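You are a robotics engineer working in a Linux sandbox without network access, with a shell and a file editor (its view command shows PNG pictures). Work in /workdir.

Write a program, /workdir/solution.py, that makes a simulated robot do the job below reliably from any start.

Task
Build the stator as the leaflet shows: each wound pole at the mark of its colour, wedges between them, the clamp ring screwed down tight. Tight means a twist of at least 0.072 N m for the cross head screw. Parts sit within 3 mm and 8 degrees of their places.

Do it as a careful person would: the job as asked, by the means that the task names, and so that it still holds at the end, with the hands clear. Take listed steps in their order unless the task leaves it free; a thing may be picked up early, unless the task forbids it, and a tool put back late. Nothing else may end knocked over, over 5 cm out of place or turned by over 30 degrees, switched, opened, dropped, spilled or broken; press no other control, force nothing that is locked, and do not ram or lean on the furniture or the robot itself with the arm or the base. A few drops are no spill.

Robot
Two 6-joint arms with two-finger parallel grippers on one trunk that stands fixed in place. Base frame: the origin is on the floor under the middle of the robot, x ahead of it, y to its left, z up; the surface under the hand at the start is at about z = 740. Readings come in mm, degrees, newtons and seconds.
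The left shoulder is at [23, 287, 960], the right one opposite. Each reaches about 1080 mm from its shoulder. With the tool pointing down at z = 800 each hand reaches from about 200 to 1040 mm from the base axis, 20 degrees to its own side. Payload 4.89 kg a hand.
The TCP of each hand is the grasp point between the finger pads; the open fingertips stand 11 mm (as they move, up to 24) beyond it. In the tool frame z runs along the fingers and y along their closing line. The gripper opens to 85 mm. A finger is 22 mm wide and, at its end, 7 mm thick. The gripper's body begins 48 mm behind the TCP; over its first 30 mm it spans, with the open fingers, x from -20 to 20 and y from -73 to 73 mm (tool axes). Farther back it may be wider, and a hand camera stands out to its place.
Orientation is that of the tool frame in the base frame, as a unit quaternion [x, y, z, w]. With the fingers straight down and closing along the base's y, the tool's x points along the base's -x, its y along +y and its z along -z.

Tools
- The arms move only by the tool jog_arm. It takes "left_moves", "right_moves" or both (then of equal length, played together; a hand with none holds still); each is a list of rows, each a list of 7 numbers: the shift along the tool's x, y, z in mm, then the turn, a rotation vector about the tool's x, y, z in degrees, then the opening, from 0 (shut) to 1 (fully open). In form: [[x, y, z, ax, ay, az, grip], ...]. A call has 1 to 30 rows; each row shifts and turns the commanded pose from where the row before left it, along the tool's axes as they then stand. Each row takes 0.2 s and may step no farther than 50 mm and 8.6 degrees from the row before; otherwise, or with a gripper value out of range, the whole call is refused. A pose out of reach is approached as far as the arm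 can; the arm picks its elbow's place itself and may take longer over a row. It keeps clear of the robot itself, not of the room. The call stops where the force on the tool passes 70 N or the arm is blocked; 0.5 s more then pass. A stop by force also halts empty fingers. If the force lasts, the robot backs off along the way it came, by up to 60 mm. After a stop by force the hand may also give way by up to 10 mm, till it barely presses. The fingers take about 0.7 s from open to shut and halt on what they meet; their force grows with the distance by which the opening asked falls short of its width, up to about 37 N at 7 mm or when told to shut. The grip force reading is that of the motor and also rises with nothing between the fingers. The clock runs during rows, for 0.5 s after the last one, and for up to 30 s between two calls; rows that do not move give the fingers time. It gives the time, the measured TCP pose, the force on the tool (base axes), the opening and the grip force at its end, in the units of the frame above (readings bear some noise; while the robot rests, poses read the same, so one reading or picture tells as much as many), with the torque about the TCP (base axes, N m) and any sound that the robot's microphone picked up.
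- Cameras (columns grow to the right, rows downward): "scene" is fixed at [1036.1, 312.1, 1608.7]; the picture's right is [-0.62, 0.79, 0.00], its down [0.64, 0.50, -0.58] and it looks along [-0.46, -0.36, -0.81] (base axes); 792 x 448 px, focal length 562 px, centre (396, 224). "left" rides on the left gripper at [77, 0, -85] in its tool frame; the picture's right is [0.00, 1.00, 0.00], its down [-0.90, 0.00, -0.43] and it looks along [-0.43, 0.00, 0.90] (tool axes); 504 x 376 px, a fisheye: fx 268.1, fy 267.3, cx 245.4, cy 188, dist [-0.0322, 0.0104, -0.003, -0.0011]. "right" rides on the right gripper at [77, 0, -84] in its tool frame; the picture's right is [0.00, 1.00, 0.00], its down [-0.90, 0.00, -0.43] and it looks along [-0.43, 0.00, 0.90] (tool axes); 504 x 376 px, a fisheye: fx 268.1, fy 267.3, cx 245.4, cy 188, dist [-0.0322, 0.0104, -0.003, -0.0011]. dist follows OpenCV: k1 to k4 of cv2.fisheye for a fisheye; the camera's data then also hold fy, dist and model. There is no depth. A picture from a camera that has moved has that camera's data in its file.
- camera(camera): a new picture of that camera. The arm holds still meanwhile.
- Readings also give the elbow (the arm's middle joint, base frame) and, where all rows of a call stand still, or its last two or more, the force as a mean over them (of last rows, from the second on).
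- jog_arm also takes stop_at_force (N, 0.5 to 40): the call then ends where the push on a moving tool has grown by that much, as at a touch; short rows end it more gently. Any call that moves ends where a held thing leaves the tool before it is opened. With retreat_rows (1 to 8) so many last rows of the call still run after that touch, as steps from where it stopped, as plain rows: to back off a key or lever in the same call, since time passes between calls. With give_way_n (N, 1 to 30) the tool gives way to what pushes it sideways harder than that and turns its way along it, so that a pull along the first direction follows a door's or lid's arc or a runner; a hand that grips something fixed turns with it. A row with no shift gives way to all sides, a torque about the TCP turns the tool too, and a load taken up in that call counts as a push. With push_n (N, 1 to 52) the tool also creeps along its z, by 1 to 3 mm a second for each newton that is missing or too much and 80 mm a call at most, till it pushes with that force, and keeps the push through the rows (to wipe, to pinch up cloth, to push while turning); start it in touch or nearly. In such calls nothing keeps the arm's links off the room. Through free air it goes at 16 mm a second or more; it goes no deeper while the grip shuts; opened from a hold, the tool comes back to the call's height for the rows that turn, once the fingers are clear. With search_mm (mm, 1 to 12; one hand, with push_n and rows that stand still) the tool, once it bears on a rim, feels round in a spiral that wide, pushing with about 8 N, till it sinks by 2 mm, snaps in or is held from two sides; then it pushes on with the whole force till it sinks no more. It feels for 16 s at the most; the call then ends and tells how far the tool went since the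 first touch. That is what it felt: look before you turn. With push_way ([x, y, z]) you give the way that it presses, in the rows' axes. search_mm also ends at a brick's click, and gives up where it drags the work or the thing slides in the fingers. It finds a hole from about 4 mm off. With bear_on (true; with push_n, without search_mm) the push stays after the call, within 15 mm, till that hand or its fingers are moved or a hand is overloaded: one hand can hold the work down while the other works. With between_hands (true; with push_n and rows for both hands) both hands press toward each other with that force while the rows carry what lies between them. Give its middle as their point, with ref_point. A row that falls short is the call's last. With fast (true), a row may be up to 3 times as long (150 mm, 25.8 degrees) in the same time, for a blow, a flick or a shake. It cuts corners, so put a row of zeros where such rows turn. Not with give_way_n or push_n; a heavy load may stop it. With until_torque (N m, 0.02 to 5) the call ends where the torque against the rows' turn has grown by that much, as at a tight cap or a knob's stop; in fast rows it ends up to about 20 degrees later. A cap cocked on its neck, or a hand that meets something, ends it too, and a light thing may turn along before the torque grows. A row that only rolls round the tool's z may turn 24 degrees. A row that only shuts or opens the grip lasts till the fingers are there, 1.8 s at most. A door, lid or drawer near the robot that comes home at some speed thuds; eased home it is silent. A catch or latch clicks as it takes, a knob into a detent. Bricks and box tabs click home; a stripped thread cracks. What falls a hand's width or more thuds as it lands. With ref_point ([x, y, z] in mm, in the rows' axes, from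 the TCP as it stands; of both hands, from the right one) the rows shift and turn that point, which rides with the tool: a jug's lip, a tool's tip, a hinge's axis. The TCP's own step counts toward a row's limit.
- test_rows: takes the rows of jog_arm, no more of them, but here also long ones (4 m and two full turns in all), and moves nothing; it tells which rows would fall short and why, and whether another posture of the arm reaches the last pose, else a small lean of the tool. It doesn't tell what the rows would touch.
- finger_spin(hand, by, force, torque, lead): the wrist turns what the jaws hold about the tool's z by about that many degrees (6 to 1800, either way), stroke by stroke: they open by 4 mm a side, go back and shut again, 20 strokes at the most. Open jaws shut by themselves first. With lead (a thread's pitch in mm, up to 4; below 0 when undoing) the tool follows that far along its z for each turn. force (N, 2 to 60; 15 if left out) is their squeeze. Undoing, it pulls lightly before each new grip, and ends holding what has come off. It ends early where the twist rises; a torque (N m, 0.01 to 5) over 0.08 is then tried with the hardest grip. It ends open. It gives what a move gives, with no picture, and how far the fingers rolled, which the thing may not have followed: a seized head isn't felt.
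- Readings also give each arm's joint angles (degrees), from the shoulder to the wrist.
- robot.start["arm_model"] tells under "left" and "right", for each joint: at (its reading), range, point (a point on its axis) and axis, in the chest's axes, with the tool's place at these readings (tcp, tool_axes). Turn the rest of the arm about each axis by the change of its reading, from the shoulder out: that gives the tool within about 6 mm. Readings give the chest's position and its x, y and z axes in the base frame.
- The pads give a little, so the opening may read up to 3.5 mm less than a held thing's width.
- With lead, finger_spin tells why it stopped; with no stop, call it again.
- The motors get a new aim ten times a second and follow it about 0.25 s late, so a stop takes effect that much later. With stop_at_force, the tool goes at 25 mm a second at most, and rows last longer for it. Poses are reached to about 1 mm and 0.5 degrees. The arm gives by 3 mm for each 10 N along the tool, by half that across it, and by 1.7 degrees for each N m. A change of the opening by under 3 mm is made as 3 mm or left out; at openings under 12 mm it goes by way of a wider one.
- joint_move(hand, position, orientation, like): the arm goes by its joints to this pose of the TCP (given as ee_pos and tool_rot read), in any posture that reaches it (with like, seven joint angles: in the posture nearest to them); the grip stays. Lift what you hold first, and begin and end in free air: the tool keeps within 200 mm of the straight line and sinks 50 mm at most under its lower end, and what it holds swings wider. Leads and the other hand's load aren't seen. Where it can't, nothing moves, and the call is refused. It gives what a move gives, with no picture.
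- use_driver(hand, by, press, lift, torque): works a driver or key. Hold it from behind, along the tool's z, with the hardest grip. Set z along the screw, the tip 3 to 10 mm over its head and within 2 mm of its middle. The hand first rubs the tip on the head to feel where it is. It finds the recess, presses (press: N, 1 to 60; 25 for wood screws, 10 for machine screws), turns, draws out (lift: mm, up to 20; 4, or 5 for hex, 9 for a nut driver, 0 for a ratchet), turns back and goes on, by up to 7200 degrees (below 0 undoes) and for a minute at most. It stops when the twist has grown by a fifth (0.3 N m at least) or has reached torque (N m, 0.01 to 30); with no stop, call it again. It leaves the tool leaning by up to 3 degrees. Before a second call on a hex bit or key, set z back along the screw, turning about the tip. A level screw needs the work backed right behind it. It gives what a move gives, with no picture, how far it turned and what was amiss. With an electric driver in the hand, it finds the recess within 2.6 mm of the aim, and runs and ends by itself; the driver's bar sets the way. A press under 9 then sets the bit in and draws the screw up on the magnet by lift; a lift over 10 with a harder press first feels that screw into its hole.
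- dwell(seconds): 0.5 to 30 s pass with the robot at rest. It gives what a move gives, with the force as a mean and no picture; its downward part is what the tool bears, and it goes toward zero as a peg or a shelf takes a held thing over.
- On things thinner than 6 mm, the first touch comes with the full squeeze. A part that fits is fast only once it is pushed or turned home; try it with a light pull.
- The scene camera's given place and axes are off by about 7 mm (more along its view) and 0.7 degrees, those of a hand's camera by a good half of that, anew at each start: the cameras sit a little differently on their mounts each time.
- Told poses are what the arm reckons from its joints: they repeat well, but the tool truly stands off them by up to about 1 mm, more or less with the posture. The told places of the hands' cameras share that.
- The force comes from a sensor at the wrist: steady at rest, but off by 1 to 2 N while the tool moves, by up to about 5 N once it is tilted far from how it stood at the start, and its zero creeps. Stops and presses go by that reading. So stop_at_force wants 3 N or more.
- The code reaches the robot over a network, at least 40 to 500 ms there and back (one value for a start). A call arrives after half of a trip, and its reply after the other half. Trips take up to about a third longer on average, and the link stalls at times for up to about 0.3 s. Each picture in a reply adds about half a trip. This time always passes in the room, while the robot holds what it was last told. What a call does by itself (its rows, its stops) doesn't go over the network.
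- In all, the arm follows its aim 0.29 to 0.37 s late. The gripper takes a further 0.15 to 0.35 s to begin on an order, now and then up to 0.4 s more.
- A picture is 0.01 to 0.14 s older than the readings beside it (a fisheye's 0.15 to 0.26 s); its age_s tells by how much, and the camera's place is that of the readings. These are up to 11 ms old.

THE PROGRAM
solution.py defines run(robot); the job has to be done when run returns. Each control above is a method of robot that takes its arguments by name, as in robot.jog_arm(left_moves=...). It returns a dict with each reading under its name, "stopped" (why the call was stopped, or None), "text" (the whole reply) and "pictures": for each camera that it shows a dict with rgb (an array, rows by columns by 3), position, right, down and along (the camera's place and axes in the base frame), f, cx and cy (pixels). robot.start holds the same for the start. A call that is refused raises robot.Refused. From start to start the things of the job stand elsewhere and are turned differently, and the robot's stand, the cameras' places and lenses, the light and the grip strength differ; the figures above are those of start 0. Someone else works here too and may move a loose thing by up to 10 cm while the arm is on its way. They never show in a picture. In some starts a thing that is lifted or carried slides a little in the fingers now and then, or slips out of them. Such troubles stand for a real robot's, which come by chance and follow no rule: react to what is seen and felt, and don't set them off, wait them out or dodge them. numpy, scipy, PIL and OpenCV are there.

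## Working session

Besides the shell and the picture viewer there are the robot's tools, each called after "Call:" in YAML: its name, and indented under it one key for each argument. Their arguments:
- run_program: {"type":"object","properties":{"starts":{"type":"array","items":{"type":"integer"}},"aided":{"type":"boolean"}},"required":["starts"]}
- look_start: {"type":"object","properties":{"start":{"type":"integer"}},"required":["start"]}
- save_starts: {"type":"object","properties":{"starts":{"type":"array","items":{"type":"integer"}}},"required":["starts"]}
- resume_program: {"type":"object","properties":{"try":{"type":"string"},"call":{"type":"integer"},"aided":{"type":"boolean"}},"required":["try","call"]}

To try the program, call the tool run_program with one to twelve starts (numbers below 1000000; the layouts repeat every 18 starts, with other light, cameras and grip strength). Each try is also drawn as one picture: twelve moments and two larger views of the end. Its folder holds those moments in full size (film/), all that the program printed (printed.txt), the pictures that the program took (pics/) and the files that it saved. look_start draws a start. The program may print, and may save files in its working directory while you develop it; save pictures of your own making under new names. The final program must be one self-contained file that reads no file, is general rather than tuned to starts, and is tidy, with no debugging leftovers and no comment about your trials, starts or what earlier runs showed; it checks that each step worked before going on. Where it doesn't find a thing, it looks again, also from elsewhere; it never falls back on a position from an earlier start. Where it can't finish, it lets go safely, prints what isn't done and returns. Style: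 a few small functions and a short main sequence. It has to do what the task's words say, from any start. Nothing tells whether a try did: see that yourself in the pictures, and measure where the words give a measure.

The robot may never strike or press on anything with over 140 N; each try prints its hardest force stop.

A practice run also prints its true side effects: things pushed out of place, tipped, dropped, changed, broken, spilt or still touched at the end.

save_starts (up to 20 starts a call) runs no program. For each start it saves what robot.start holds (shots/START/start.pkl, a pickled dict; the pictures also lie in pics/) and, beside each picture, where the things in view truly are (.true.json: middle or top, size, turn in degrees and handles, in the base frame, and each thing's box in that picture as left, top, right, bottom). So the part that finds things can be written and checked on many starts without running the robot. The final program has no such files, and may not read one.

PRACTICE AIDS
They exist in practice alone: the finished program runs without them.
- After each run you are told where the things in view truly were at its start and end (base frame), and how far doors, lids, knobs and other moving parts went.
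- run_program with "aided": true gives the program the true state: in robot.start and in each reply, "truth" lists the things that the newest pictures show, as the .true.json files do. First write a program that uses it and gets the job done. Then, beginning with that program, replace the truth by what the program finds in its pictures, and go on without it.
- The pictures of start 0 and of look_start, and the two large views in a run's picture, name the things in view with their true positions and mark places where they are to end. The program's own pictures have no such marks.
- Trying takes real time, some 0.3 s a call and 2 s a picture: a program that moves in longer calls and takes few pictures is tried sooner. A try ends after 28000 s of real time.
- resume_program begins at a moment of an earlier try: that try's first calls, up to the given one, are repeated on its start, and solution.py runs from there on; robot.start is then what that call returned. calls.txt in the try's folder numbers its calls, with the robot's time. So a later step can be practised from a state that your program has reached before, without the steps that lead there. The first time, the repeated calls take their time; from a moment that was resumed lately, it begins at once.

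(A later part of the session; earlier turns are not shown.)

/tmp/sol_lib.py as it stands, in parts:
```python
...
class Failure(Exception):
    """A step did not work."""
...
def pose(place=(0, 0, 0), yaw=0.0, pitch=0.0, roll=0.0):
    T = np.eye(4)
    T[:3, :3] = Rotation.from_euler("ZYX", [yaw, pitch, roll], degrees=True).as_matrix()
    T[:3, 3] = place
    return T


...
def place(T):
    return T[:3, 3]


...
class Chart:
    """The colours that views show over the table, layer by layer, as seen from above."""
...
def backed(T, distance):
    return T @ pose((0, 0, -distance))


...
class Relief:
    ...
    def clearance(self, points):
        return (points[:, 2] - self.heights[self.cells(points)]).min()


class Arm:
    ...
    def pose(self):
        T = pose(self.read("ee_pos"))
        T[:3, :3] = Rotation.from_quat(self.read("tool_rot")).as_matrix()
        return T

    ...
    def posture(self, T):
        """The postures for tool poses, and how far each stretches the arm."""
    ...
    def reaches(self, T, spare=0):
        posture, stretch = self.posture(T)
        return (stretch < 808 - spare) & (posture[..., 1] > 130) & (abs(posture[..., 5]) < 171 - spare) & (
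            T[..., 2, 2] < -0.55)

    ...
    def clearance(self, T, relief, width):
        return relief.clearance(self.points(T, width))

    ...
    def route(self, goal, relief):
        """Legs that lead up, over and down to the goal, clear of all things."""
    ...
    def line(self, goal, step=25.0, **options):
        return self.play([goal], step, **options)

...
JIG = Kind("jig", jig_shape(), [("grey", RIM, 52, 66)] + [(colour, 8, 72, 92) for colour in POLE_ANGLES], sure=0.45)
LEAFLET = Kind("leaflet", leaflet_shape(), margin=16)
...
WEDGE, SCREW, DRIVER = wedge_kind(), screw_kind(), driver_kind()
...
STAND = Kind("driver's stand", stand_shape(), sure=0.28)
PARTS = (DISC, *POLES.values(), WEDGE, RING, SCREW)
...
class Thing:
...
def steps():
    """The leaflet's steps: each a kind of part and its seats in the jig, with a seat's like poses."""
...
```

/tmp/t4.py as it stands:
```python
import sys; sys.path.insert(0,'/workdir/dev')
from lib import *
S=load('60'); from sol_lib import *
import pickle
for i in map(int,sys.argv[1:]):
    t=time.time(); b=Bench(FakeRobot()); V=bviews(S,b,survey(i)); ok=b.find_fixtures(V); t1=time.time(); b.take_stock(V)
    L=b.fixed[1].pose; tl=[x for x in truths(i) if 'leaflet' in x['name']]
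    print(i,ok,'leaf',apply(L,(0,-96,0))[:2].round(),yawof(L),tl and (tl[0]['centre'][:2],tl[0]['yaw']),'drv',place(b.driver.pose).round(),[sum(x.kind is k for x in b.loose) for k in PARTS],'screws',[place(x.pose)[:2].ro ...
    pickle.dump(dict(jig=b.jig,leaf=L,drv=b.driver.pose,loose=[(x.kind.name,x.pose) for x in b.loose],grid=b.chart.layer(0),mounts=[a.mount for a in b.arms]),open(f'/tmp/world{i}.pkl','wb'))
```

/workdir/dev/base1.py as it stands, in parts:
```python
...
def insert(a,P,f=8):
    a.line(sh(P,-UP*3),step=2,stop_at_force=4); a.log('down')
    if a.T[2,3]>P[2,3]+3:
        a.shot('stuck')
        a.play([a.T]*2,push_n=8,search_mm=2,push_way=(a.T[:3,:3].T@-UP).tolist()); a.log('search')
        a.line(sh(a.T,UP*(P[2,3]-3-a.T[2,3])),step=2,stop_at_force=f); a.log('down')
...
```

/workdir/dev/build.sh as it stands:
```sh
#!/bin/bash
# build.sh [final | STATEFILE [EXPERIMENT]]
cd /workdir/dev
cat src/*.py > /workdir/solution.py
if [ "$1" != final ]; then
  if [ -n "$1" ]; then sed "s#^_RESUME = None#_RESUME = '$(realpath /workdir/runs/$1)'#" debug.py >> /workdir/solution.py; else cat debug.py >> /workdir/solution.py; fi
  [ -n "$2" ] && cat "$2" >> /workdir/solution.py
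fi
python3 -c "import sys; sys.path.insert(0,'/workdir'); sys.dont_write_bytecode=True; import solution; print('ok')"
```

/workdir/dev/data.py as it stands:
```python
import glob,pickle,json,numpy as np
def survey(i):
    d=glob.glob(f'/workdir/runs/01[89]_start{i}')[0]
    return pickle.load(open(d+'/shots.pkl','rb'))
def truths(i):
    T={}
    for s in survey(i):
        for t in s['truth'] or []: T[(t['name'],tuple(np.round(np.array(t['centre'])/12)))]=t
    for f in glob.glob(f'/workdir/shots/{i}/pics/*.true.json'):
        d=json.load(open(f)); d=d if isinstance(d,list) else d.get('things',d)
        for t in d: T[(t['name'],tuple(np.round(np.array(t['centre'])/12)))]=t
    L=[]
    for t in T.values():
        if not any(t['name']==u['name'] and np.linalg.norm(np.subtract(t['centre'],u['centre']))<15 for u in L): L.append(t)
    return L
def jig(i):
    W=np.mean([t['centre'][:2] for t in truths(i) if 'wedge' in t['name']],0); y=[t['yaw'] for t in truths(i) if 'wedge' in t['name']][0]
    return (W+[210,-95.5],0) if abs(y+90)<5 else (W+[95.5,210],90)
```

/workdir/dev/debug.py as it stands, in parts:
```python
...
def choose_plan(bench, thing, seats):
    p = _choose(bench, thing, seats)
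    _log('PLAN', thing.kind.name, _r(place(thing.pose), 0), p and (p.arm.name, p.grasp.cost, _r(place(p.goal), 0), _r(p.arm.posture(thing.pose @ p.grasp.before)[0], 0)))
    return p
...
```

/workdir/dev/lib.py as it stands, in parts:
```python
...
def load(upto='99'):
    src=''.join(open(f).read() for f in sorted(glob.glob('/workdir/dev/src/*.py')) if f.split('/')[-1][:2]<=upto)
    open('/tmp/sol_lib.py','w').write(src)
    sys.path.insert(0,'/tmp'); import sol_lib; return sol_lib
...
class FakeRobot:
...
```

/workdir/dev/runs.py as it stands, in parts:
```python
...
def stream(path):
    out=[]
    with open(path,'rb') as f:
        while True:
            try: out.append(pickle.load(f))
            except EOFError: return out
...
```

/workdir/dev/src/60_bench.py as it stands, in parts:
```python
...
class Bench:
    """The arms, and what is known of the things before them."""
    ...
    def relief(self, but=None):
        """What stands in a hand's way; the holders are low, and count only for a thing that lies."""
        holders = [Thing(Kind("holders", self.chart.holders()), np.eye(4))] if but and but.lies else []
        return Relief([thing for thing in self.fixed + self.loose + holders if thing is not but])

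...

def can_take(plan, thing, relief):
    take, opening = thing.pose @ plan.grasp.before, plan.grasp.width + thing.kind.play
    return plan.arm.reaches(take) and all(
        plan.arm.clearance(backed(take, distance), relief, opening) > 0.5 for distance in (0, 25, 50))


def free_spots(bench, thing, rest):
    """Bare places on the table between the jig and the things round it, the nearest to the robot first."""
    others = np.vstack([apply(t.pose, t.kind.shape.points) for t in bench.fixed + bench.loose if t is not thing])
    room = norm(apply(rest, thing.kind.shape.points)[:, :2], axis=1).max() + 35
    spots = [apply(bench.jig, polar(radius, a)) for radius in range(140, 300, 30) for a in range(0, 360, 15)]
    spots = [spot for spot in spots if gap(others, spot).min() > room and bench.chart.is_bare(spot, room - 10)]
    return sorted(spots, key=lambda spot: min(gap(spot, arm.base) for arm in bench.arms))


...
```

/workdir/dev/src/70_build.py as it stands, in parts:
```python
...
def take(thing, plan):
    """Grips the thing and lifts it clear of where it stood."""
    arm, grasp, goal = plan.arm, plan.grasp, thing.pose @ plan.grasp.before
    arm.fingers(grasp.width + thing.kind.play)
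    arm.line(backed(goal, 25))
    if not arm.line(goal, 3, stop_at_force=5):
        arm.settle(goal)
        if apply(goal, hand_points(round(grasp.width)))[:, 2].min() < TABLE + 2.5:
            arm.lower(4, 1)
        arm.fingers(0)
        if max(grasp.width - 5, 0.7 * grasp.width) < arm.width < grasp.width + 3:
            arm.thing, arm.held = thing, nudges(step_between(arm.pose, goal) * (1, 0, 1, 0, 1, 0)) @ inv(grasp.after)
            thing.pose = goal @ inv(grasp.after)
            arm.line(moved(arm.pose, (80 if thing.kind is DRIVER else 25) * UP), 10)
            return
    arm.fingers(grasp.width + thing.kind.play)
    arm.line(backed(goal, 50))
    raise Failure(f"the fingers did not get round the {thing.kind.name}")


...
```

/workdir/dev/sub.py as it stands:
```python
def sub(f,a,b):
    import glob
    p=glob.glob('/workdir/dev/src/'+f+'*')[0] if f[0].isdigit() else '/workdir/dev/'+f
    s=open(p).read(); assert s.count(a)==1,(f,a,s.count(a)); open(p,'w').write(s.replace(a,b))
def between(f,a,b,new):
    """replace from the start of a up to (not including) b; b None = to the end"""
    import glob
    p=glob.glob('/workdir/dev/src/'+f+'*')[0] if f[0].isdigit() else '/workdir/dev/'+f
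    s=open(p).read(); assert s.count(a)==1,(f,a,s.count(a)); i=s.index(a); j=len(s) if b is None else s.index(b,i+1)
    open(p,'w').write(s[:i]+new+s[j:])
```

```bash
cd /workdir; sed -n 470,483p runs/036_start1023/log.txt | cut -c1-220; ls runs/036_start1023/*.pkl; cat dev/lib.py | head -60
```

```text
[438 826s] FIT see_held/see_held wedge pic [81] 0.40->0.45 d [-1.3, 0.7, -0.0, 0.0, 0.0, -0.0] at [596.2, -22.4, 775.3] 140 | true slot wedg d[1.0, 1.4, -0.3] yaw 139.0 tilt 90 z [763.0, 787.0]
[438 826s] FIT see_held/see_held wedge pic [81] 0.41->0.48 d [0.0, 0.0, -2.4, 0.0, -1.8, -0.0] at [597.1, -21.4, 771.8] 141 | true slot wedg d[0.1, 0.4, 2.3] yaw 139.0 tilt 90 z [763.0, 787.0]
[438 826s] FIT see_held/see_held wedge pic [81] 0.41->0.50 d [1.0, 0.0, -3.9, -0.0, -3.5, -0.0] at [597.8, -20.5, 769.2] 142 | true slot wedg d[-0.5, -0.4, 4.0] yaw 139.0 tilt 90 z [763.0, 787.0]
[438 826s] NOTE seen slid wedge [-2.4, -5.6, 1.2, -3.1, 1.8, 0.0]
[439 827s]   mv set_in/jog r 1  [619.1, 6.5, 790.4] F [0.5, 0.9, 0.2] Mz -0.02 w 15.2  
[440 828s]   mv settle/jog r 1  [619.6, 6.0, 790.2] F [0.4, 0.9, 0.3] Mz -0.01 w 15.2  
[441 831s]   mv lower/jog r 12 {'stop_at_force': 4} [619.7, 4.7, 769.6] F [0.1, 0.0, 1.5] Mz 0.01 w 15.2 stopped in row 12 (right hand): the force on the tool changed by as much as was asked; the commanded pose now  
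[442 832s]   mv fingers/jog r 1  [619.7, 4.7, 769.6] F [0.3, 0.4, 0.4] Mz 0.0 w 20.8  
[443 834s]   mv release/jog r 2  [619.7, 4.6, 795.2] F [0.0, 0.2, -0.6] Mz -0.04 w 20.8  
[444 834s]   mv release/jog r 2  [620.8, 6.2, 819.7] F [0.0, 0.3, -0.2] Mz -0.04 w 20.8  
[444 834s] STATE wedge
[444 834s] PLAN wedge [597.0, -22.0, 745.0] ('right', 105, [559.0, 8.0, 740.0], [31.0, 800.0, 767.0, 43.0, -13.0, 13.0])
[444 834s] PLAN wedge [597.0, -22.0, 745.0] ('right', 105, [559.0, 8.0, 740.0], [31.0, 800.0, 767.0, 43.0, -13.0, 13.0])
[445 836s]   mv travel/jog r 2  [620.7, 6.0, 865.4] F [0.1, 0.7, -0.2] Mz -0.03 w 20.8  
runs/036_start1023/state1017.pkl
runs/036_start1023/state1042.pkl
runs/036_start1023/state1073.pkl
runs/036_start1023/state1104.pkl
runs/036_start1023/state1139.pkl
runs/036_start1023/state1170.pkl
runs/036_start1023/state1208.pkl
runs/036_start1023/state1239.pkl
runs/036_start1023/state1268.pkl
runs/036_start1023/state1296.pkl
runs/036_start1023/state1328.pkl
runs/036_start1023/state1364.pkl
runs/036_start1023/state1399.pkl
runs/036_start1023/state1434.pkl
runs/036_start1023/state1469.pkl
runs/036_start1023/state1504.pkl
runs/036_start1023/state1539.pkl
runs/036_start1023/state1574.pkl
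runs/036_start1023/state1609.pkl
runs/036_start1023/state1644.pkl
runs/036_start1023/state1680.pkl
runs/036_start1023/state1715.pkl
runs/036_start1023/state1751.pkl
runs/036_start1023/state1786.pkl
runs/036_start1023/state1821.pkl
runs/036_start1023/state1856.pkl
runs/036_start1023/state1891.pkl
runs/036_start1023/state1926.pkl
runs/036_start1023/state1961.pkl
runs/036_start1023/state210.pkl
runs/036_start1023/state241.pkl
runs/036_start1023/state271.pkl
runs/036_start1023/state301.pkl
runs/036_start1023/state331.pkl
runs/036_start1023/state361.pkl
runs/036_start1023/state384.pkl
runs/036_start1023/state412.pkl
runs/036_start1023/state444.pkl
runs/036_start1023/state471.pkl
runs/036_start1023/state497.pkl
runs/036_start1023/state532.pkl
runs/036_start1023/state559.pkl
runs/036_start1023/state588.pkl
runs/036_start1023/state621.pkl
runs/036_start1023/state648.pkl
runs/036_start1023/state674.pkl
runs/036_start1023/state701.pkl
runs/036_start1023/state734.pkl
runs/036_start1023/state761.pkl
runs/036_start1023/state788.pkl
runs/036_start1023/state818.pkl
runs/036_start1023/state851.pkl
runs/036_start1023/state889.pkl
runs/036_start1023/state925.pkl
runs/036_start1023/state951.pkl
runs/036_start1023/state979.pkl
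import glob,sys,types,time
sys.path.insert(0,'/workdir/dev')
from data import survey,truths,jig as truejig
from geo import save,tile
def load(upto='99'):
    src=''.join(open(f).read() for f in sorted(glob.glob('/workdir/dev/src/*.py')) if f.split('/')[-1][:2]<=upto)
    open('/tmp/sol_lib.py','w').write(src)
    sys.path.insert(0,'/tmp'); import sol_lib; return sol_lib
class FakeArm:
    def __init__(s):
        import numpy as np; s.mount=np.eye(4)
def views(S,shots,arms=None):
    arms=arms or {'left':FakeArm(),'right':FakeArm()}; out=[]
    for p in shots:
        if 'T' not in p:
            import numpy as np
            R=np.array([p['right'],p['down'],p['along']]).T@np.array([[0,1,0],[-.903,0,-.43],[-.43,0,.903]]); T=np.eye(4); T[:3,:3]=R; T[:3,3]=p['position']-R@[77,0,-84.5]; p['T']=T; p['width']=85
        a=arms[p['hand']]; a.pose=p['T']; a.width=p['width']; v=S.View(p,a); v.rgb=p['rgb']; v.p=p; out.append(v)
    return out
def overlay(S,v,shape,T,half=40,sc=4,text=''):
    import numpy as np,cv2
    rate=v.scorer(shape,T); cl={n:c.cell_contents for n,c in zip(rate.__code__.co_freevars,rate.__closure__)}
    c=v.pixels(shape.edges[:,:3].mean(0),T); c=np.round(c)
    M=np.array([[sc,0,-(c[0]-half)*sc],[0,sc,-(c[1]-half)*sc]],float)
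    im=cv2.warpAffine(v.rgb,M,(2*half*sc,2*half*sc),flags=cv2.INTER_CUBIC)
    im=np.clip(im*(100/np.median(v.rgb[:200])),0,255).astype(np.uint8)
    for u in v.pixels(cl['edges'][:,:3],T): cv2.circle(im,tuple(np.round(M@[*u,1]).astype(int).tolist()),1,(0,255,255),-1)
    cv2.putText(im,text,(3,14),0,0.5,(255,255,255)); return im

class FakeRobot:
    def __init__(s):
        s.start={'left_ee_pos':[350,400,1150],'right_ee_pos':[350,-400,1150],'left_tool_rot':[0,1,0,0],'right_tool_rot':[0,1,0,0],'left_gripper_width':0,'right_gripper_width':0}
def setpose(a,T,w=None):
    from scipy.spatial.transform import Rotation
    a.reading=dict(a.reading); a.reading[a.name+'_ee_pos']=T[:3,3].tolist(); a.reading[a.name+'_tool_rot']=Rotation.from_matrix(T[:3,:3]).as_quat().tolist()
    if w is not None: a.reading[a.name+'_gripper_width']=w
def bviews(S,bench,shots):
    out=[]
    for p in shots:
        a=[a for a in bench.arms if a.name==p['hand']][0]; keep=a.reading; setpose(a,p['T'],p['width']); v=S.View(p,a); v.rgb=p['rgb']; v.p=p; out.append(v); a.reading=keep
    return out
def yawof(T):
    import numpy as np; return round(float(np.degrees(np.arctan2(T[1,0],T[0,0]))),1)
```

```bash
cd /workdir; cat > /tmp/r1.py <<'E'
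import sys; sys.path.insert(0,'/workdir/dev')
from lib import *
S=load('60'); from sol_lib import *
import pickle, runs
def bench_from(path):
    st=pickle.load(open(path,'rb')); K={k.name:k for k in (*PARTS,JIG,DRIVER,LEAFLET,STAND)}
    b=Bench(FakeRobot()); b.jig=st['jig']; b.fixed,b.loose=([Thing(K[n],T) for n,T in st[k]] for k in ('fixed','loose'))
    b.chart=Chart([]); b.chart.layers=st['layers']; b.driver=[t for t in b.fixed if t.kind is DRIVER][0]; b.stand=[t for t in b.fixed if t.kind is STAND][0]
    return b
if __name__=='__main__':
    b=bench_from('/workdir/runs/036_start1023/state444.pkl')
    M=[m for m in runs.stream('/workdir/runs/036_start1023/moves.pk') if m['call']==454][0]
    arm=b.arms[1]; arm.reading=M['r']
    print([(t.kind.name,place(t.pose).round().tolist(),t.lies) for t in b.loose])
    th=[t for t in b.loose if t.kind is WEDGE and t.lies][0]
    seats=[b.jig@T for k,s in steps() if k is WEDGE for seat in s for T in seat][1:]
    p=choose_plan(b,th,seats); print(p.grasp.cost,p.grasp.width)
    take=th.pose@p.grasp.before; goal=backed(take,50)
    print(arm.posture(take),arm.posture(goal),arm.posture(arm.pose))
    rel=b.relief()
    print(arm.clearance(goal,rel,30),arm.clearance(arm.pose,rel,30))
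    try: print([len(l) for l in arm.route(goal,rel)])
    except Failure as f: print(f)
E
OMP_NUM_THREADS=1 python3 /tmp/r1.py
```

```text
[('wedge', [597.0, -22.0, 745.0], np.True_), ('wedge', [763.0, -8.0, 745.0], np.True_), ('wedge', [691.0, -28.0, 744.0], np.False_), ('wedge', [839.0, -182.0, 745.0], np.True_), ('wedge', [879.0, -99.0, 745.0], np.True_), ('clamp ring', [448.0, -223.0, 740.0], np.False_), ('screw', [434.0, 25.0, 744.0], np.False_), ('screw', [506.0, 25.0, 744.0], np.False_), ('screw', [469.0, 25.0, 744.0], np.False_)]
105 18.10115057222525
(array([ 31.16444487, 799.92769054, 767.03320394,  43.49376981,
       -12.91165639,  13.25260806]), np.float64(801.3061139457596)) (array([ 31.87030385, 835.3231373 , 802.388543  ,  43.60876451,
       -12.42531371,  12.72826756]), np.float64(839.3854463673978)) (array([ 2.86734525e+01,  5.72133705e+02,  8.65400000e+02,  1.64028294e-01,
       -3.23092743e-01,  1.17971497e+02]), np.float64(590.8864397218239))
37.82158224785576 101.49854845238747
the right arm has no clear way
```

```bash
cd /workdir/dev; cat > /tmp/p1.py <<'E'
import sys; sys.path.insert(0,'/workdir/dev')
from sub import *
between('60','def can_take','def free_spots','''def can_take(plan, thing, relief):
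    way = [backed(thing.pose @ plan.grasp.before, distance) for distance in (0, 25, 50)]
    opening = plan.grasp.width + thing.kind.play
    return all(plan.arm.reaches(T, -1) and plan.arm.clearance(T, relief, opening) > 0.5 for T in way)


''')
sub('70','''    arm.line(backed(goal, 50))
    raise Failure(f"the fingers did not get round''','''    if thing.fell and not thing.lies:  # it may stand on its head, and can be turned only once it lies
        arm.line(arm.pose @ pose((0, 25, 0)), 5, stop_at_force=5)
    arm.line(backed(arm.pose, 50))
    raise Failure(f"the fingers did not get round''')
E
python3 /tmp/p1.py; sed -n '/^def can_take/,/^def free_spots/p' src/60*; ./build.sh final; ls NODRIVER; OMP_NUM_THREADS=1 python3 /tmp/t4.py 0 2
```

```text
def can_take(plan, thing, relief):
    way = [backed(thing.pose @ plan.grasp.before, distance) for distance in (0, 25, 50)]
    opening = plan.grasp.width + thing.kind.play
    return all(plan.arm.reaches(T, -1) and plan.arm.clearance(T, relief, opening) > 0.5 for T in way)


def free_spots(bench, thing, rest):
ok
0 True leaf [ 731. -438.] 11.7 ([732.0, -439.0], -168.0) drv [ 949. -178.  746.] [1, 2, 2, 2, 6, 1, 3] screws [[433.0, 78.0], [469.0, 78.0], [504.0, 78.0]] 4 17
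2 True leaf [1198.  -66.] 90.1 [] drv [930. 198. 746.] [1, 2, 2, 2, 6, 1, 3] screws [[676.0, -282.0], [676.0, -246.0], [676.0, -318.0]] 4 21ls: cannot access 'NODRIVER': No such file or directory
```

Call:
run_program:
  starts: [2004,2005,2006,2007,2008,2009]
  aided: false

```text
start 2004: the program ran to its end; ended at 2828 s after 1445 calls; force stops 0; side effects: none; picture: runs/037_start2004/film.png
truly, at the start (base frame, mm): insulating disc middle [926.0, 74.0, 749.0], turned 135.0 degrees; red wound pole middle [703.0, -10.0, 768.0], turned 17.0 degrees; yellow wound pole middle [801.0, 149.0, 768.0], turned -11.0 degrees; blue wound pole middle [824.0, 250.0, 768.0], turned -1.0 degrees; red wound pole middle [792.0, 59.0, 768.0], turned 5.0 degrees; yellow wound pole middle [733.0, 69.0, 768.0], turned 56.0 degrees; blue wound pole middle [738.0, 220.0, 768.0], turned 7.0 degrees; slot wedge middle [745.0, -250.0, 771.0], turned 0.0 degrees; slot wedge middle [745.0, -300.0, 771.0], turned 0.0 degrees; slot wedge middle [745.0, -350.0, 771.0], turned 0.0 degrees; slot wedge middle [795.0, -250.0, 771.0], turned 0.0 degrees; slot wedge middle [795.0, -300.0, 771.0], turned 0.0 degrees; slot wedge middle [795.0, -350.0, 771.0], turned 0.0 degrees; clamp ring middle [942.0, -298.0, 745.0], turned -24.0 degrees; cross screwdriver middle [927.0, 195.0, 848.0], turned -109.0 degrees; slotted screw middle [765.0, 396.0, 753.0], turned -90.0 degrees
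truly, at the end (base frame, mm): insulating disc middle [865.0, -90.0, 757.0], turned 106.0 degrees; red wound pole middle [865.0, -47.0, 778.0], turned 90.0 degrees; yellow wound pole middle [901.0, -111.0, 778.0], turned -29.0 degrees; blue wound pole middle [902.0, -68.0, 778.0], turned 30.0 degrees; red wound pole middle [865.0, -132.0, 778.0], turned -90.0 degrees; yellow wound pole middle [829.0, -69.0, 778.0], turned 150.0 degrees; blue wound pole middle [829.0, -111.0, 778.0], turned -150.0 degrees; slot wedge middle [887.0, -51.0, 777.0], turned 61.0 degrees; slot wedge middle [822.0, -90.0, 777.0], turned -179.0 degrees; slot wedge middle [843.0, -52.0, 777.0], turned 118.0 degrees; slot wedge middle [909.0, -91.0, 777.0], turned 1.0 degrees; slot wedge middle [887.0, -128.0, 777.0], turned -61.0 degrees; slot wedge middle [843.0, -129.0, 777.0], turned -120.0 degrees; clamp ring middle [860.0, -83.0, 793.0], turned 30.0 degrees; cross head screw middle [941.0, -90.0, 789.0], turned -168.0 degrees; cross head screw middle [827.0, -24.0, 789.0], turned -161.0 degrees
Looking again: the red pole slipped out of the fingers.
Looking again: the red pole slipped out of the fingers.
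Looking again: the red pole slipped out of the fingers.
Looking again: the yellow pole slipped out of the fingers.
Looking again: the driver slipped out of the fingers.
The stator is built and its screws are tight.

start 2005: the program ran to its end; ended at 1976 s after 983 calls; force stops 0; side effects: none; picture: runs/037_start2005/film.png
truly, at the start (base frame, mm): insulating disc middle [698.0, 54.0, 749.0], turned -167.0 degrees; red wound pole middle [815.0, -69.0, 768.0], turned -75.0 degrees; yellow wound pole middle [885.0, -75.0, 768.0], turned -20.0 degrees; blue wound pole middle [991.0, -68.0, 768.0], turned -65.0 degrees; red wound pole middle [816.0, 12.0, 768.0], turned -84.0 degrees; yellow wound pole middle [875.0, 51.0, 768.0], turned -63.0 degrees; blue wound pole middle [992.0, -9.0, 768.0], turned -28.0 degrees; slot wedge middle [500.0, 5.0, 771.0], turned -90.0 degrees; slot wedge middle [450.0, 5.0, 771.0], turned -90.0 degrees; slot wedge middle [400.0, 5.0, 771.0], turned -90.0 degrees; slot wedge middle [500.0, -45.0, 771.0], turned -90.0 degrees; slot wedge middle [450.0, -45.0, 771.0], turned -90.0 degrees; slot wedge middle [400.0, -45.0, 771.0], turned -90.0 degrees; clamp ring middle [428.0, -200.0, 745.0], turned -111.0 degrees; cross head screw middle [506.0, 75.0, 753.0], turned 180.0 degrees; cross head screw middle [470.0, 75.0, 753.0], turned 180.0 degrees
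truly, at the end (base frame, mm): insulating disc middle [659.0, -115.0, 757.0], turned -167.0 degrees; red wound pole middle [702.0, -115.0, 778.0], turned 0.0 degrees; yellow wound pole middle [681.0, -79.0, 778.0], turned 60.0 degrees; blue wound pole middle [639.0, -79.0, 778.0], turned 120.0 degrees; red wound pole middle [618.0, -115.0, 778.0], turned 180.0 degrees; yellow wound pole middle [639.0, -152.0, 778.0], turned -119.0 degrees; blue wound pole middle [682.0, -152.0, 778.0], turned -60.0 degrees; slot wedge middle [660.0, -158.0, 777.0], turned -90.0 degrees; slot wedge middle [698.0, -93.0, 777.0], turned 31.0 degrees; slot wedge middle [661.0, -71.0, 777.0], turned 90.0 degrees; slot wedge middle [698.0, -137.0, 777.0], turned -29.0 degrees; slot wedge middle [622.0, -137.0, 777.0], turned -149.0 degrees; slot wedge middle [622.0, -93.0, 777.0], turned 149.0 degrees; clamp ring middle [668.0, -111.0, 793.0], turned -60.0 degrees; cross head screw middle [660.0, -191.0, 789.0], turned 113.0 degrees; cross head screw middle [594.0, -77.0, 789.0], turned 101.0 degrees
The stator is built and its screws are tight.

start 2006: the program ran to its end; ended at 1045 s after 328 calls; force stops 0; side effects: none; picture: runs/037_start2006/film.png
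truly, at the start (base frame, mm): insulating disc middle [920.0, 74.0, 749.0], turned -99.0 degrees; red wound pole middle [811.0, 83.0, 768.0], turned 4.0 degrees; yellow wound pole middle [828.0, 157.0, 768.0], turned -175.0 degrees; blue wound pole middle [867.0, 252.0, 768.0], turned -95.0 degrees; red wound pole middle [727.0, -56.0, 768.0], turned 20.0 degrees; yellow wound pole middle [765.0, 150.0, 768.0], turned 42.0 degrees; blue wound pole middle [660.0, 103.0, 768.0], turned 81.0 degrees; slot wedge middle [745.0, -250.0, 771.0], turned 0.0 degrees; slot wedge middle [745.0, -300.0, 771.0], turned 0.0 degrees; slot wedge middle [745.0, -350.0, 771.0], turned 0.0 degrees; slot wedge middle [795.0, -250.0, 771.0], turned 0.0 degrees; slot wedge middle [795.0, -300.0, 771.0], turned 0.0 degrees; slot wedge middle [795.0, -350.0, 771.0], turned 0.0 degrees; clamp ring middle [919.0, -361.0, 745.0], turned 170.0 degrees; cross head screw middle [675.0, -244.0, 753.0], turned -90.0 degrees; cross head screw middle [675.0, -280.0, 753.0], turned -90.0 degrees
truly, at the end (base frame, mm): insulating disc middle [920.0, 74.0, 749.0], turned -99.0 degrees; red wound pole middle [724.0, 47.0, 756.0], turned 127.0 degrees; yellow wound pole middle [828.0, 157.0, 768.0], turned -175.0 degrees; blue wound pole middle [867.0, 252.0, 768.0], turned -95.0 degrees; red wound pole middle [727.0, -56.0, 768.0], turned 20.0 degrees; yellow wound pole middle [765.0, 150.0, 768.0], turned 42.0 degrees; blue wound pole middle [660.0, 103.0, 768.0], turned 81.0 degrees; slot wedge middle [745.0, -250.0, 771.0], turned 0.0 degrees; slot wedge middle [745.0, -300.0, 771.0], turned 0.0 degrees; slot wedge middle [745.0, -350.0, 771.0], turned 0.0 degrees; slot wedge middle [795.0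, -250.0, 771.0], turned 0.0 degrees; slot wedge middle [795.0, -300.0, 771.0], turned 0.0 degrees; slot wedge middle [795.0, -350.0, 771.0], turned 0.0 degrees; clamp ring middle [919.0, -361.0, 745.0], turned 170.0 degrees; cross head screw middle [675.0, -244.0, 753.0], turned -90.0 degrees; cross head screw middle [675.0, -280.0, 753.0], turned -90.0 degrees
Looking again: the red pole slipped out of the fingers.
Looking again: no hand can take the disc where it is needed.
Looking again: no hand can take the disc where it is needed.
Looking again: no hand can take the disc where it is needed.
Looking again: no hand can take the disc where it is needed.
Looking again: no hand can take the disc where it is needed.
Looking again: no hand can take the disc where it is needed.
Looking again: no hand can take the disc where it is needed.
Looking again: no hand can take the disc where it is needed.
Looking again: no hand can take the disc where it is needed.
Looking again: no hand can take the disc where it is needed.
Looking again: no hand can take the disc where it is needed.
Looking again: no hand can take the disc where it is needed.
Looking again: no hand can take the disc where it is needed.
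Looking again: no hand can take the disc where it is needed.
Looking again: no hand can take the disc where it is needed.
Looking again: no hand can take the disc where it is needed.
Looking again: no hand can take the disc where it is needed.
Looking again: no hand can take the disc where it is needed.
Looking again: no hand can take the disc where it is needed.
Stopped, as too many tries failed. Not done: disc (1 to put in), red pole (2 to put in), yellow pole (2 to put in), blue pole (2 to put in), wedge (6 to put in), clamp ring (1 to put in), screw (3 to put in), screw (3 to tighten).

start 2007: the program ran to its end; ended at 946 s after 324 calls; force stops 0; side effects: none; picture: runs/037_start2007/film.png
truly, at the start (base frame, mm): insulating disc middle [941.0, 81.0, 749.0], turned -81.0 degrees; red wound pole middle [710.0, 2.0, 768.0], turned -28.0 degrees; yellow wound pole middle [697.0, 119.0, 768.0], turned 31.0 degrees; blue wound pole middle [815.0, 110.0, 768.0], turned -9.0 degrees; red wound pole middle [846.0, 42.0, 768.0], turned 8.0 degrees; yellow wound pole middle [692.0, 62.0, 768.0], turned 0.0 degrees; blue wound pole middle [843.0, 256.0, 768.0], turned -6.0 degrees; slot wedge middle [745.0, -250.0, 771.0], turned 0.0 degrees; slot wedge middle [745.0, -300.0, 771.0], turned 0.0 degrees; slot wedge middle [745.0, -350.0, 771.0], turned 0.0 degrees; slot wedge middle [795.0, -250.0, 771.0], turned 0.0 degrees; slot wedge middle [795.0, -300.0, 771.0], turned 0.0 degrees; slot wedge middle [795.0, -350.0, 771.0], turned 0.0 degrees; clamp ring middle [940.0, -287.0, 745.0], turned -28.0 degrees; cross head screw middle [675.0, -244.0, 753.0], turned -90.0 degrees; cross head screw middle [675.0, -280.0, 753.0], turned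 -90.0 degrees
truly, at the end (base frame, mm): insulating disc middle [941.0, 81.0, 749.0], turned -81.0 degrees; red wound pole middle [710.0, 2.0, 768.0], turned -28.0 degrees; yellow wound pole middle [697.0, 119.0, 768.0], turned 31.0 degrees; blue wound pole middle [815.0, 110.0, 768.0], turned -9.0 degrees; red wound pole middle [791.0, 191.0, 768.0], turned 30.0 degrees; yellow wound pole middle [692.0, 62.0, 768.0], turned 0.0 degrees; blue wound pole middle [843.0, 256.0, 768.0], turned -6.0 degrees; slot wedge middle [745.0, -250.0, 771.0], turned 0.0 degrees; slot wedge middle [745.0, -300.0, 771.0], turned 0.0 degrees; slot wedge middle [745.0, -350.0, 771.0], turned 0.0 degrees; slot wedge middle [795.0, -250.0, 771.0], turned 0.0 degrees; slot wedge middle [795.0, -300.0, 771.0], turned 0.0 degrees; slot wedge middle [795.0, -350.0, 771.0], turned 0.0 degrees; clamp ring middle [940.0, -287.0, 745.0], turned -28.0 degrees; cross head screw middle [675.0, -244.0, 753.0], turned -90.0 degrees; cross head screw middle [675.0, -280.0, 753.0], turned -90.0 degrees
Looking again: no hand can take the disc where it is needed.
Looking again: no hand can take the disc where it is needed.
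Looking again: no hand can take the disc where it is needed.
Looking again: no hand can take the disc where it is needed.
Looking again: no hand can take the disc where it is needed.
Looking again: no hand can take the disc where it is needed.
Looking again: no hand can take the disc where it is needed.
Looking again: no hand can take the disc where it is needed.
Looking again: no hand can take the disc where it is needed.
Looking again: no hand can take the disc where it is needed.
Looking again: no hand can take the disc where it is needed.
Looking again: no hand can take the disc where it is needed.
Looking again: no hand can take the disc where it is needed.
Looking again: no hand can take the disc where it is needed.
Looking again: no hand can take the disc where it is needed.
Looking again: no hand can take the disc where it is needed.
Looking again: no hand can take the disc where it is needed.
Looking again: no hand can take the disc where it is needed.
Looking again: no hand can take the disc where it is needed.
Stopped, as too many tries failed. Not done: disc (1 to put in), red pole (2 to put in), yellow pole (2 to put in), blue pole (2 to put in), wedge (6 to put in), clamp ring (1 to put in), screw (3 to put in), screw (3 to tighten).

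start 2008: the program ran to its end; ended at 1835 s after 844 calls; force stops 0; side effects: none; picture: runs/037_start2008/film.png
truly, at the start (base frame, mm): insulating disc middle [822.0, -206.0, 749.0], turned -178.0 degrees; red wound pole middle [695.0, 35.0, 768.0], turned -104.0 degrees; yellow wound pole middle [861.0, -85.0, 768.0], turned -84.0 degrees; blue wound pole middle [839.0, 47.0, 768.0], turned 175.0 degrees; red wound pole middle [791.0, -20.0, 768.0], turned 137.0 degrees; yellow wound pole middle [892.0, 24.0, 768.0], turned -99.0 degrees; blue wound pole middle [988.0, 36.0, 768.0], turned -122.0 degrees; slot wedge middle [500.0, 5.0, 771.0], turned -90.0 degrees; slot wedge middle [450.0, 5.0, 771.0], turned -90.0 degrees; slot wedge middle [400.0, 5.0, 771.0], turned -90.0 degrees; slot wedge middle [500.0, -45.0, 771.0], turned -90.0 degrees; slot wedge middle [450.0, -45.0, 771.0], turned -90.0 degrees; slot wedge middle [400.0, -45.0, 771.0], turned -90.0 degrees; clamp ring middle [460.0, -191.0, 745.0], turned -119.0 degrees; cross head screw middle [506.0, 75.0, 753.0], turned 180.0 degrees; cross head screw middle [470.0, 75.0, 753.0], turned 180.0 degrees
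truly, at the end (base frame, mm): insulating disc middle [660.0, -115.0, 757.0], turned -178.0 degrees; red wound pole middle [702.0, -115.0, 778.0], turned 0.0 degrees; yellow wound pole middle [639.0, -151.0, 778.0], turned -120.0 degrees; blue wound pole middle [639.0, -78.0, 778.0], turned 120.0 degrees; red wound pole middle [618.0, -115.0, 778.0], turned -180.0 degrees; yellow wound pole middle [681.0, -79.0, 778.0], turned 60.0 degrees; blue wound pole middle [681.0, -151.0, 778.0], turned -59.0 degrees; slot wedge middle [622.0, -136.0, 777.0], turned -150.0 degrees; slot wedge middle [698.0, -137.0, 777.0], turned -30.0 degrees; slot wedge middle [622.0, -93.0, 777.0], turned 149.0 degrees; slot wedge middle [660.0, -159.0, 777.0], turned -90.0 degrees; slot wedge middle [698.0, -93.0, 777.0], turned 30.0 degrees; slot wedge middle [660.0, -71.0, 777.0], turned 90.0 degrees; clamp ring middle [668.0, -111.0, 793.0], turned -60.0 degrees; cross head screw middle [660.0, -191.0, 789.0], turned 106.0 degrees
The stator is built and its screws are tight.

start 2009: the program ran to its end; ended at 2480 s after 1414 calls; force stops 0; side effects: none; picture: runs/037_start2009/film.png
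truly, at the start (base frame, mm): insulating disc middle [986.0, 198.0, 749.0], turned 180.0 degrees; red wound pole middle [839.0, 154.0, 768.0], turned -121.0 degrees; yellow wound pole middle [855.0, 222.0, 768.0], turned 10.0 degrees; blue wound pole middle [841.0, 343.0, 768.0], turned 6.0 degrees; red wound pole middle [671.0, 86.0, 768.0], turned 49.0 degrees; yellow wound pole middle [782.0, 231.0, 768.0], turned 24.0 degrees; blue wound pole middle [711.0, 180.0, 768.0], turned -26.0 degrees; slot wedge middle [745.0, -150.0, 771.0], turned 0.0 degrees; slot wedge middle [745.0, -200.0, 771.0], turned 0.0 degrees; slot wedge middle [745.0, -250.0, 771.0], turned 0.0 degrees; slot wedge middle [795.0, -150.0, 771.0], turned 0.0 degrees; slot wedge middle [795.0, -200.0, 771.0], turned 0.0 degrees; slot wedge middle [795.0, -250.0, 771.0], turned 0.0 degrees; clamp ring middle [940.0, -197.0, 745.0], turned -30.0 degrees; cross head screw middle [675.0, -144.0, 753.0], turned -90.0 degrees; cross head screw middle [675.0, -180.0, 753.0], turned -90.0 degrees
truly, at the end (base frame, mm): insulating disc middle [865.0, 10.0, 757.0], turned 180.0 degrees; red wound pole middle [865.0, 52.0, 778.0], turned 90.0 degrees; yellow wound pole middle [901.0, -11.0, 778.0], turned -30.0 degrees; blue wound pole middle [902.0, 31.0, 778.0], turned 30.0 degrees; red wound pole middle [865.0, -32.0, 778.0], turned -90.0 degrees; yellow wound pole middle [829.0, 31.0, 778.0], turned 150.0 degrees; blue wound pole middle [829.0, -11.0, 778.0], turned -150.0 degrees; slot wedge middle [843.0, 48.0, 777.0], turned 120.0 degrees; slot wedge middle [888.0, -28.0, 777.0], turned -60.0 degrees; slot wedge middle [887.0, 48.0, 777.0], turned 60.0 degrees; slot wedge middle [844.0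, -28.0, 777.0], turned -120.0 degrees; slot wedge middle [821.0, 10.0, 777.0], turned 179.0 degrees; slot wedge middle [909.0, 9.0, 777.0], turned 0.0 degrees; clamp ring middle [860.0, 18.0, 793.0], turned 30.0 degrees; cross head screw middle [675.0, -180.0, 753.0], turned -90.0 degrees
Looking again: a screw was not found.
Looking again: the fingers did not get round the screw.
Looking again: the screw is not where it was.
Looking again: a screw was not found.
Looking again: the fingers did not get round the screw.
Looking again: the screw is not where it was.
Looking again: the fingers did not get round the screw.
Looking again: the fingers did not get round the screw.
Looking again: the fingers did not get round the screw.
Looking again: the screw is not where it was.
Looking again: the fingers did not get round the screw.
Looking again: the fingers did not get round the screw.
Looking again: the screw is not where it was.
Looking again: the fingers did not get round the screw.
Looking again: the fingers did not get round the screw.
Looking again: the screw is not where it was.
Looking again: the fingers did not get round the screw.
Looking again: the fingers did not get round the screw.
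Looking again: the fingers did not get round the screw.
Looking again: the fingers did not get round the screw.
Looking again: the fingers did not get round the screw.
Looking again: the screw is not where it was.
Looking again: the fingers did not get round the screw.
Looking again: the fingers did not get round the screw.
Looking again: the fingers did not get round the screw.
Looking again: the fingers did not get round the screw.
Stopped, as too many tries failed. Not done: screw (1 to put in), screw (3 to tighten).
```

View /workdir/runs/037_start2007/film.png

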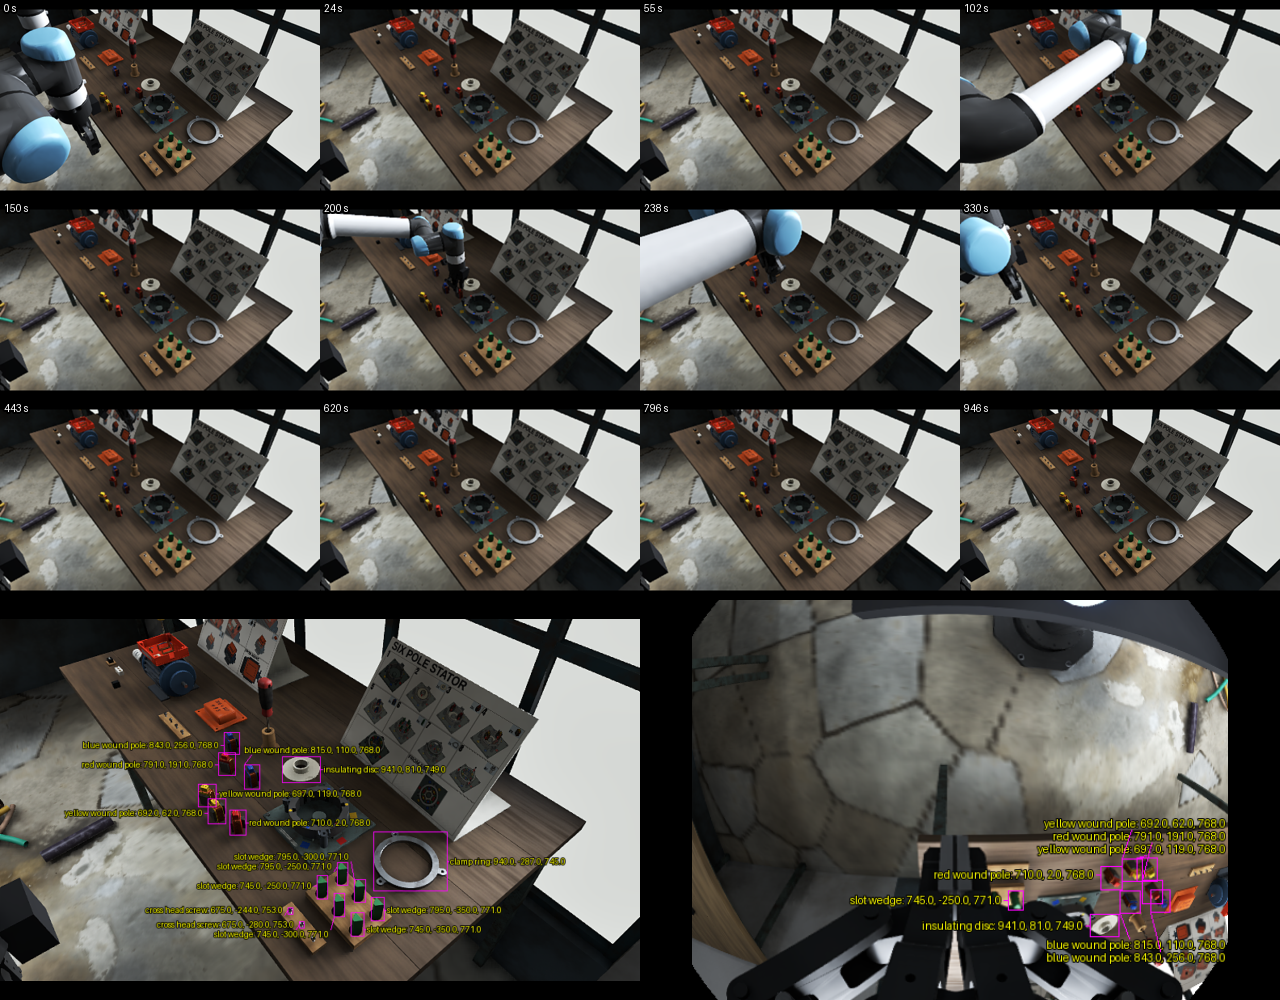

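```bash
cd /workdir; ls runs/037_start2009; ls runs/037_start2009/pics | wc -l; ls runs/037_start2009/pics | head -5; cat runs/037_start2009/pics/$(ls runs/037_start2009/pics | grep json | sed -n 8p); head -c 1200 runs/037_start2009/calls.txt; cat dev/data.py
```

```text
calls.txt
film
film.png
pics
printed.txt
solution.py
668
000_left.json
000_left.png
000_right.json
000_right.png
000_scene.json
{"position": [619.2, -169.9, 1162.0], "right": [-0.0007, 1.0, 0.0058], "down": [0.8997, -0.0019, 0.4364], "along": [0.4364, 0.0055, -0.8997], "f": 268.1, "cx": 245.4, "cy": 188.0, "fy": 267.3, "dist": [-0.0322, 0.0104, -0.003, -0.0011], "model": "fisheye", "age_s": 0.197}1 1.8 s jog_arm
2 4.0 s jog_arm
3 4.0 s camera
4 5.8 s jog_arm
5 5.9 s camera
6 8.1 s jog_arm
7 8.2 s camera
8 10.7 s jog_arm
9 12.7 s jog_arm
10 15.1 s jog_arm
11 15.2 s camera
12 16.9 s jog_arm
13 17.0 s camera
14 19.1 s jog_arm
15 19.2 s camera
16 22.0 s jog_arm
17 31.5 s jog_arm
18 32.5 s jog_arm
19 32.6 s camera
20 33.8 s jog_arm
21 37.3 s jog_arm
22 37.4 s camera
23 41.3 s jog_arm
24 42.3 s jog_arm
25 42.4 s camera
26 43.5 s jog_arm
27 48.5 s jog_arm
28 53.3 s jog_arm
29 54.3 s jog_arm
30 54.4 s camera
31 55.6 s jog_arm
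32 59.7 s jog_arm
33 59.9 s camera
34 64.2 s jog_arm
35 65.2 s jog_arm
36 65.3 s camera
37 93.5 s jog_arm
38 98.5 s jog_arm
39 100.3 s jog_arm
40 105.0 s jog_arm
41 106.8 s jog_arm
42 106.9 s camera
43 108.4 s jog_arm
44 111.1 s jog_arm
45 112.1 s jog_arm
46 114.3 s jog_arm
47 115.7 s jog_arm
48 116.7 s jog_arm
49 118.7 s jog_arm
50 118.9 s camera
51 120.0 s jog_arm
52 125.3 s jog_arm
53 127.1 s jog_arm
54 127.2 s camera
55 128.4 s jog_arm
56 129.4 s jog_arm
57 130.5 s jog_arm
58 135.5 s jog_arm
59 137.3 s jog_arm
60 137.4 s camera
61 138.6 s jog_arm
62 143.7 s jog_arm
63 145.5 s jog_arm
64 145.6 s camera
65 146.8 s jog_arm
66 153.0 s jog_arm
67 154.4 s jog_arimport glob,pickle,json,numpy as np
def survey(i):
    d=glob.glob(f'/workdir/runs/01[89]_start{i}')[0]
    return pickle.load(open(d+'/shots.pkl','rb'))
def truths(i):
    T={}
    for s in survey(i):
        for t in s['truth'] or []: T[(t['name'],tuple(np.round(np.array(t['centre'])/12)))]=t
    for f in glob.glob(f'/workdir/shots/{i}/pics/*.true.json'):
        d=json.load(open(f)); d=d if isinstance(d,list) else d.get('things',d)
        for t in d: T[(t['name'],tuple(np.round(np.array(t['centre'])/12)))]=t
    L=[]
    for t in T.values():
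        if not any(t['name']==u['name'] and np.linalg.norm(np.subtract(t['centre'],u['centre']))<15 for u in L): L.append(t)
    return L
def jig(i):
    W=np.mean([t['centre'][:2] for t in truths(i) if 'wedge' in t['name']],0); y=[t['yaw'] for t in truths(i) if 'wedge' in t['name']][0]
    return (W+[210,-95.5],0) if abs(y+90)<5 else (W+[95.5,210],90)
```

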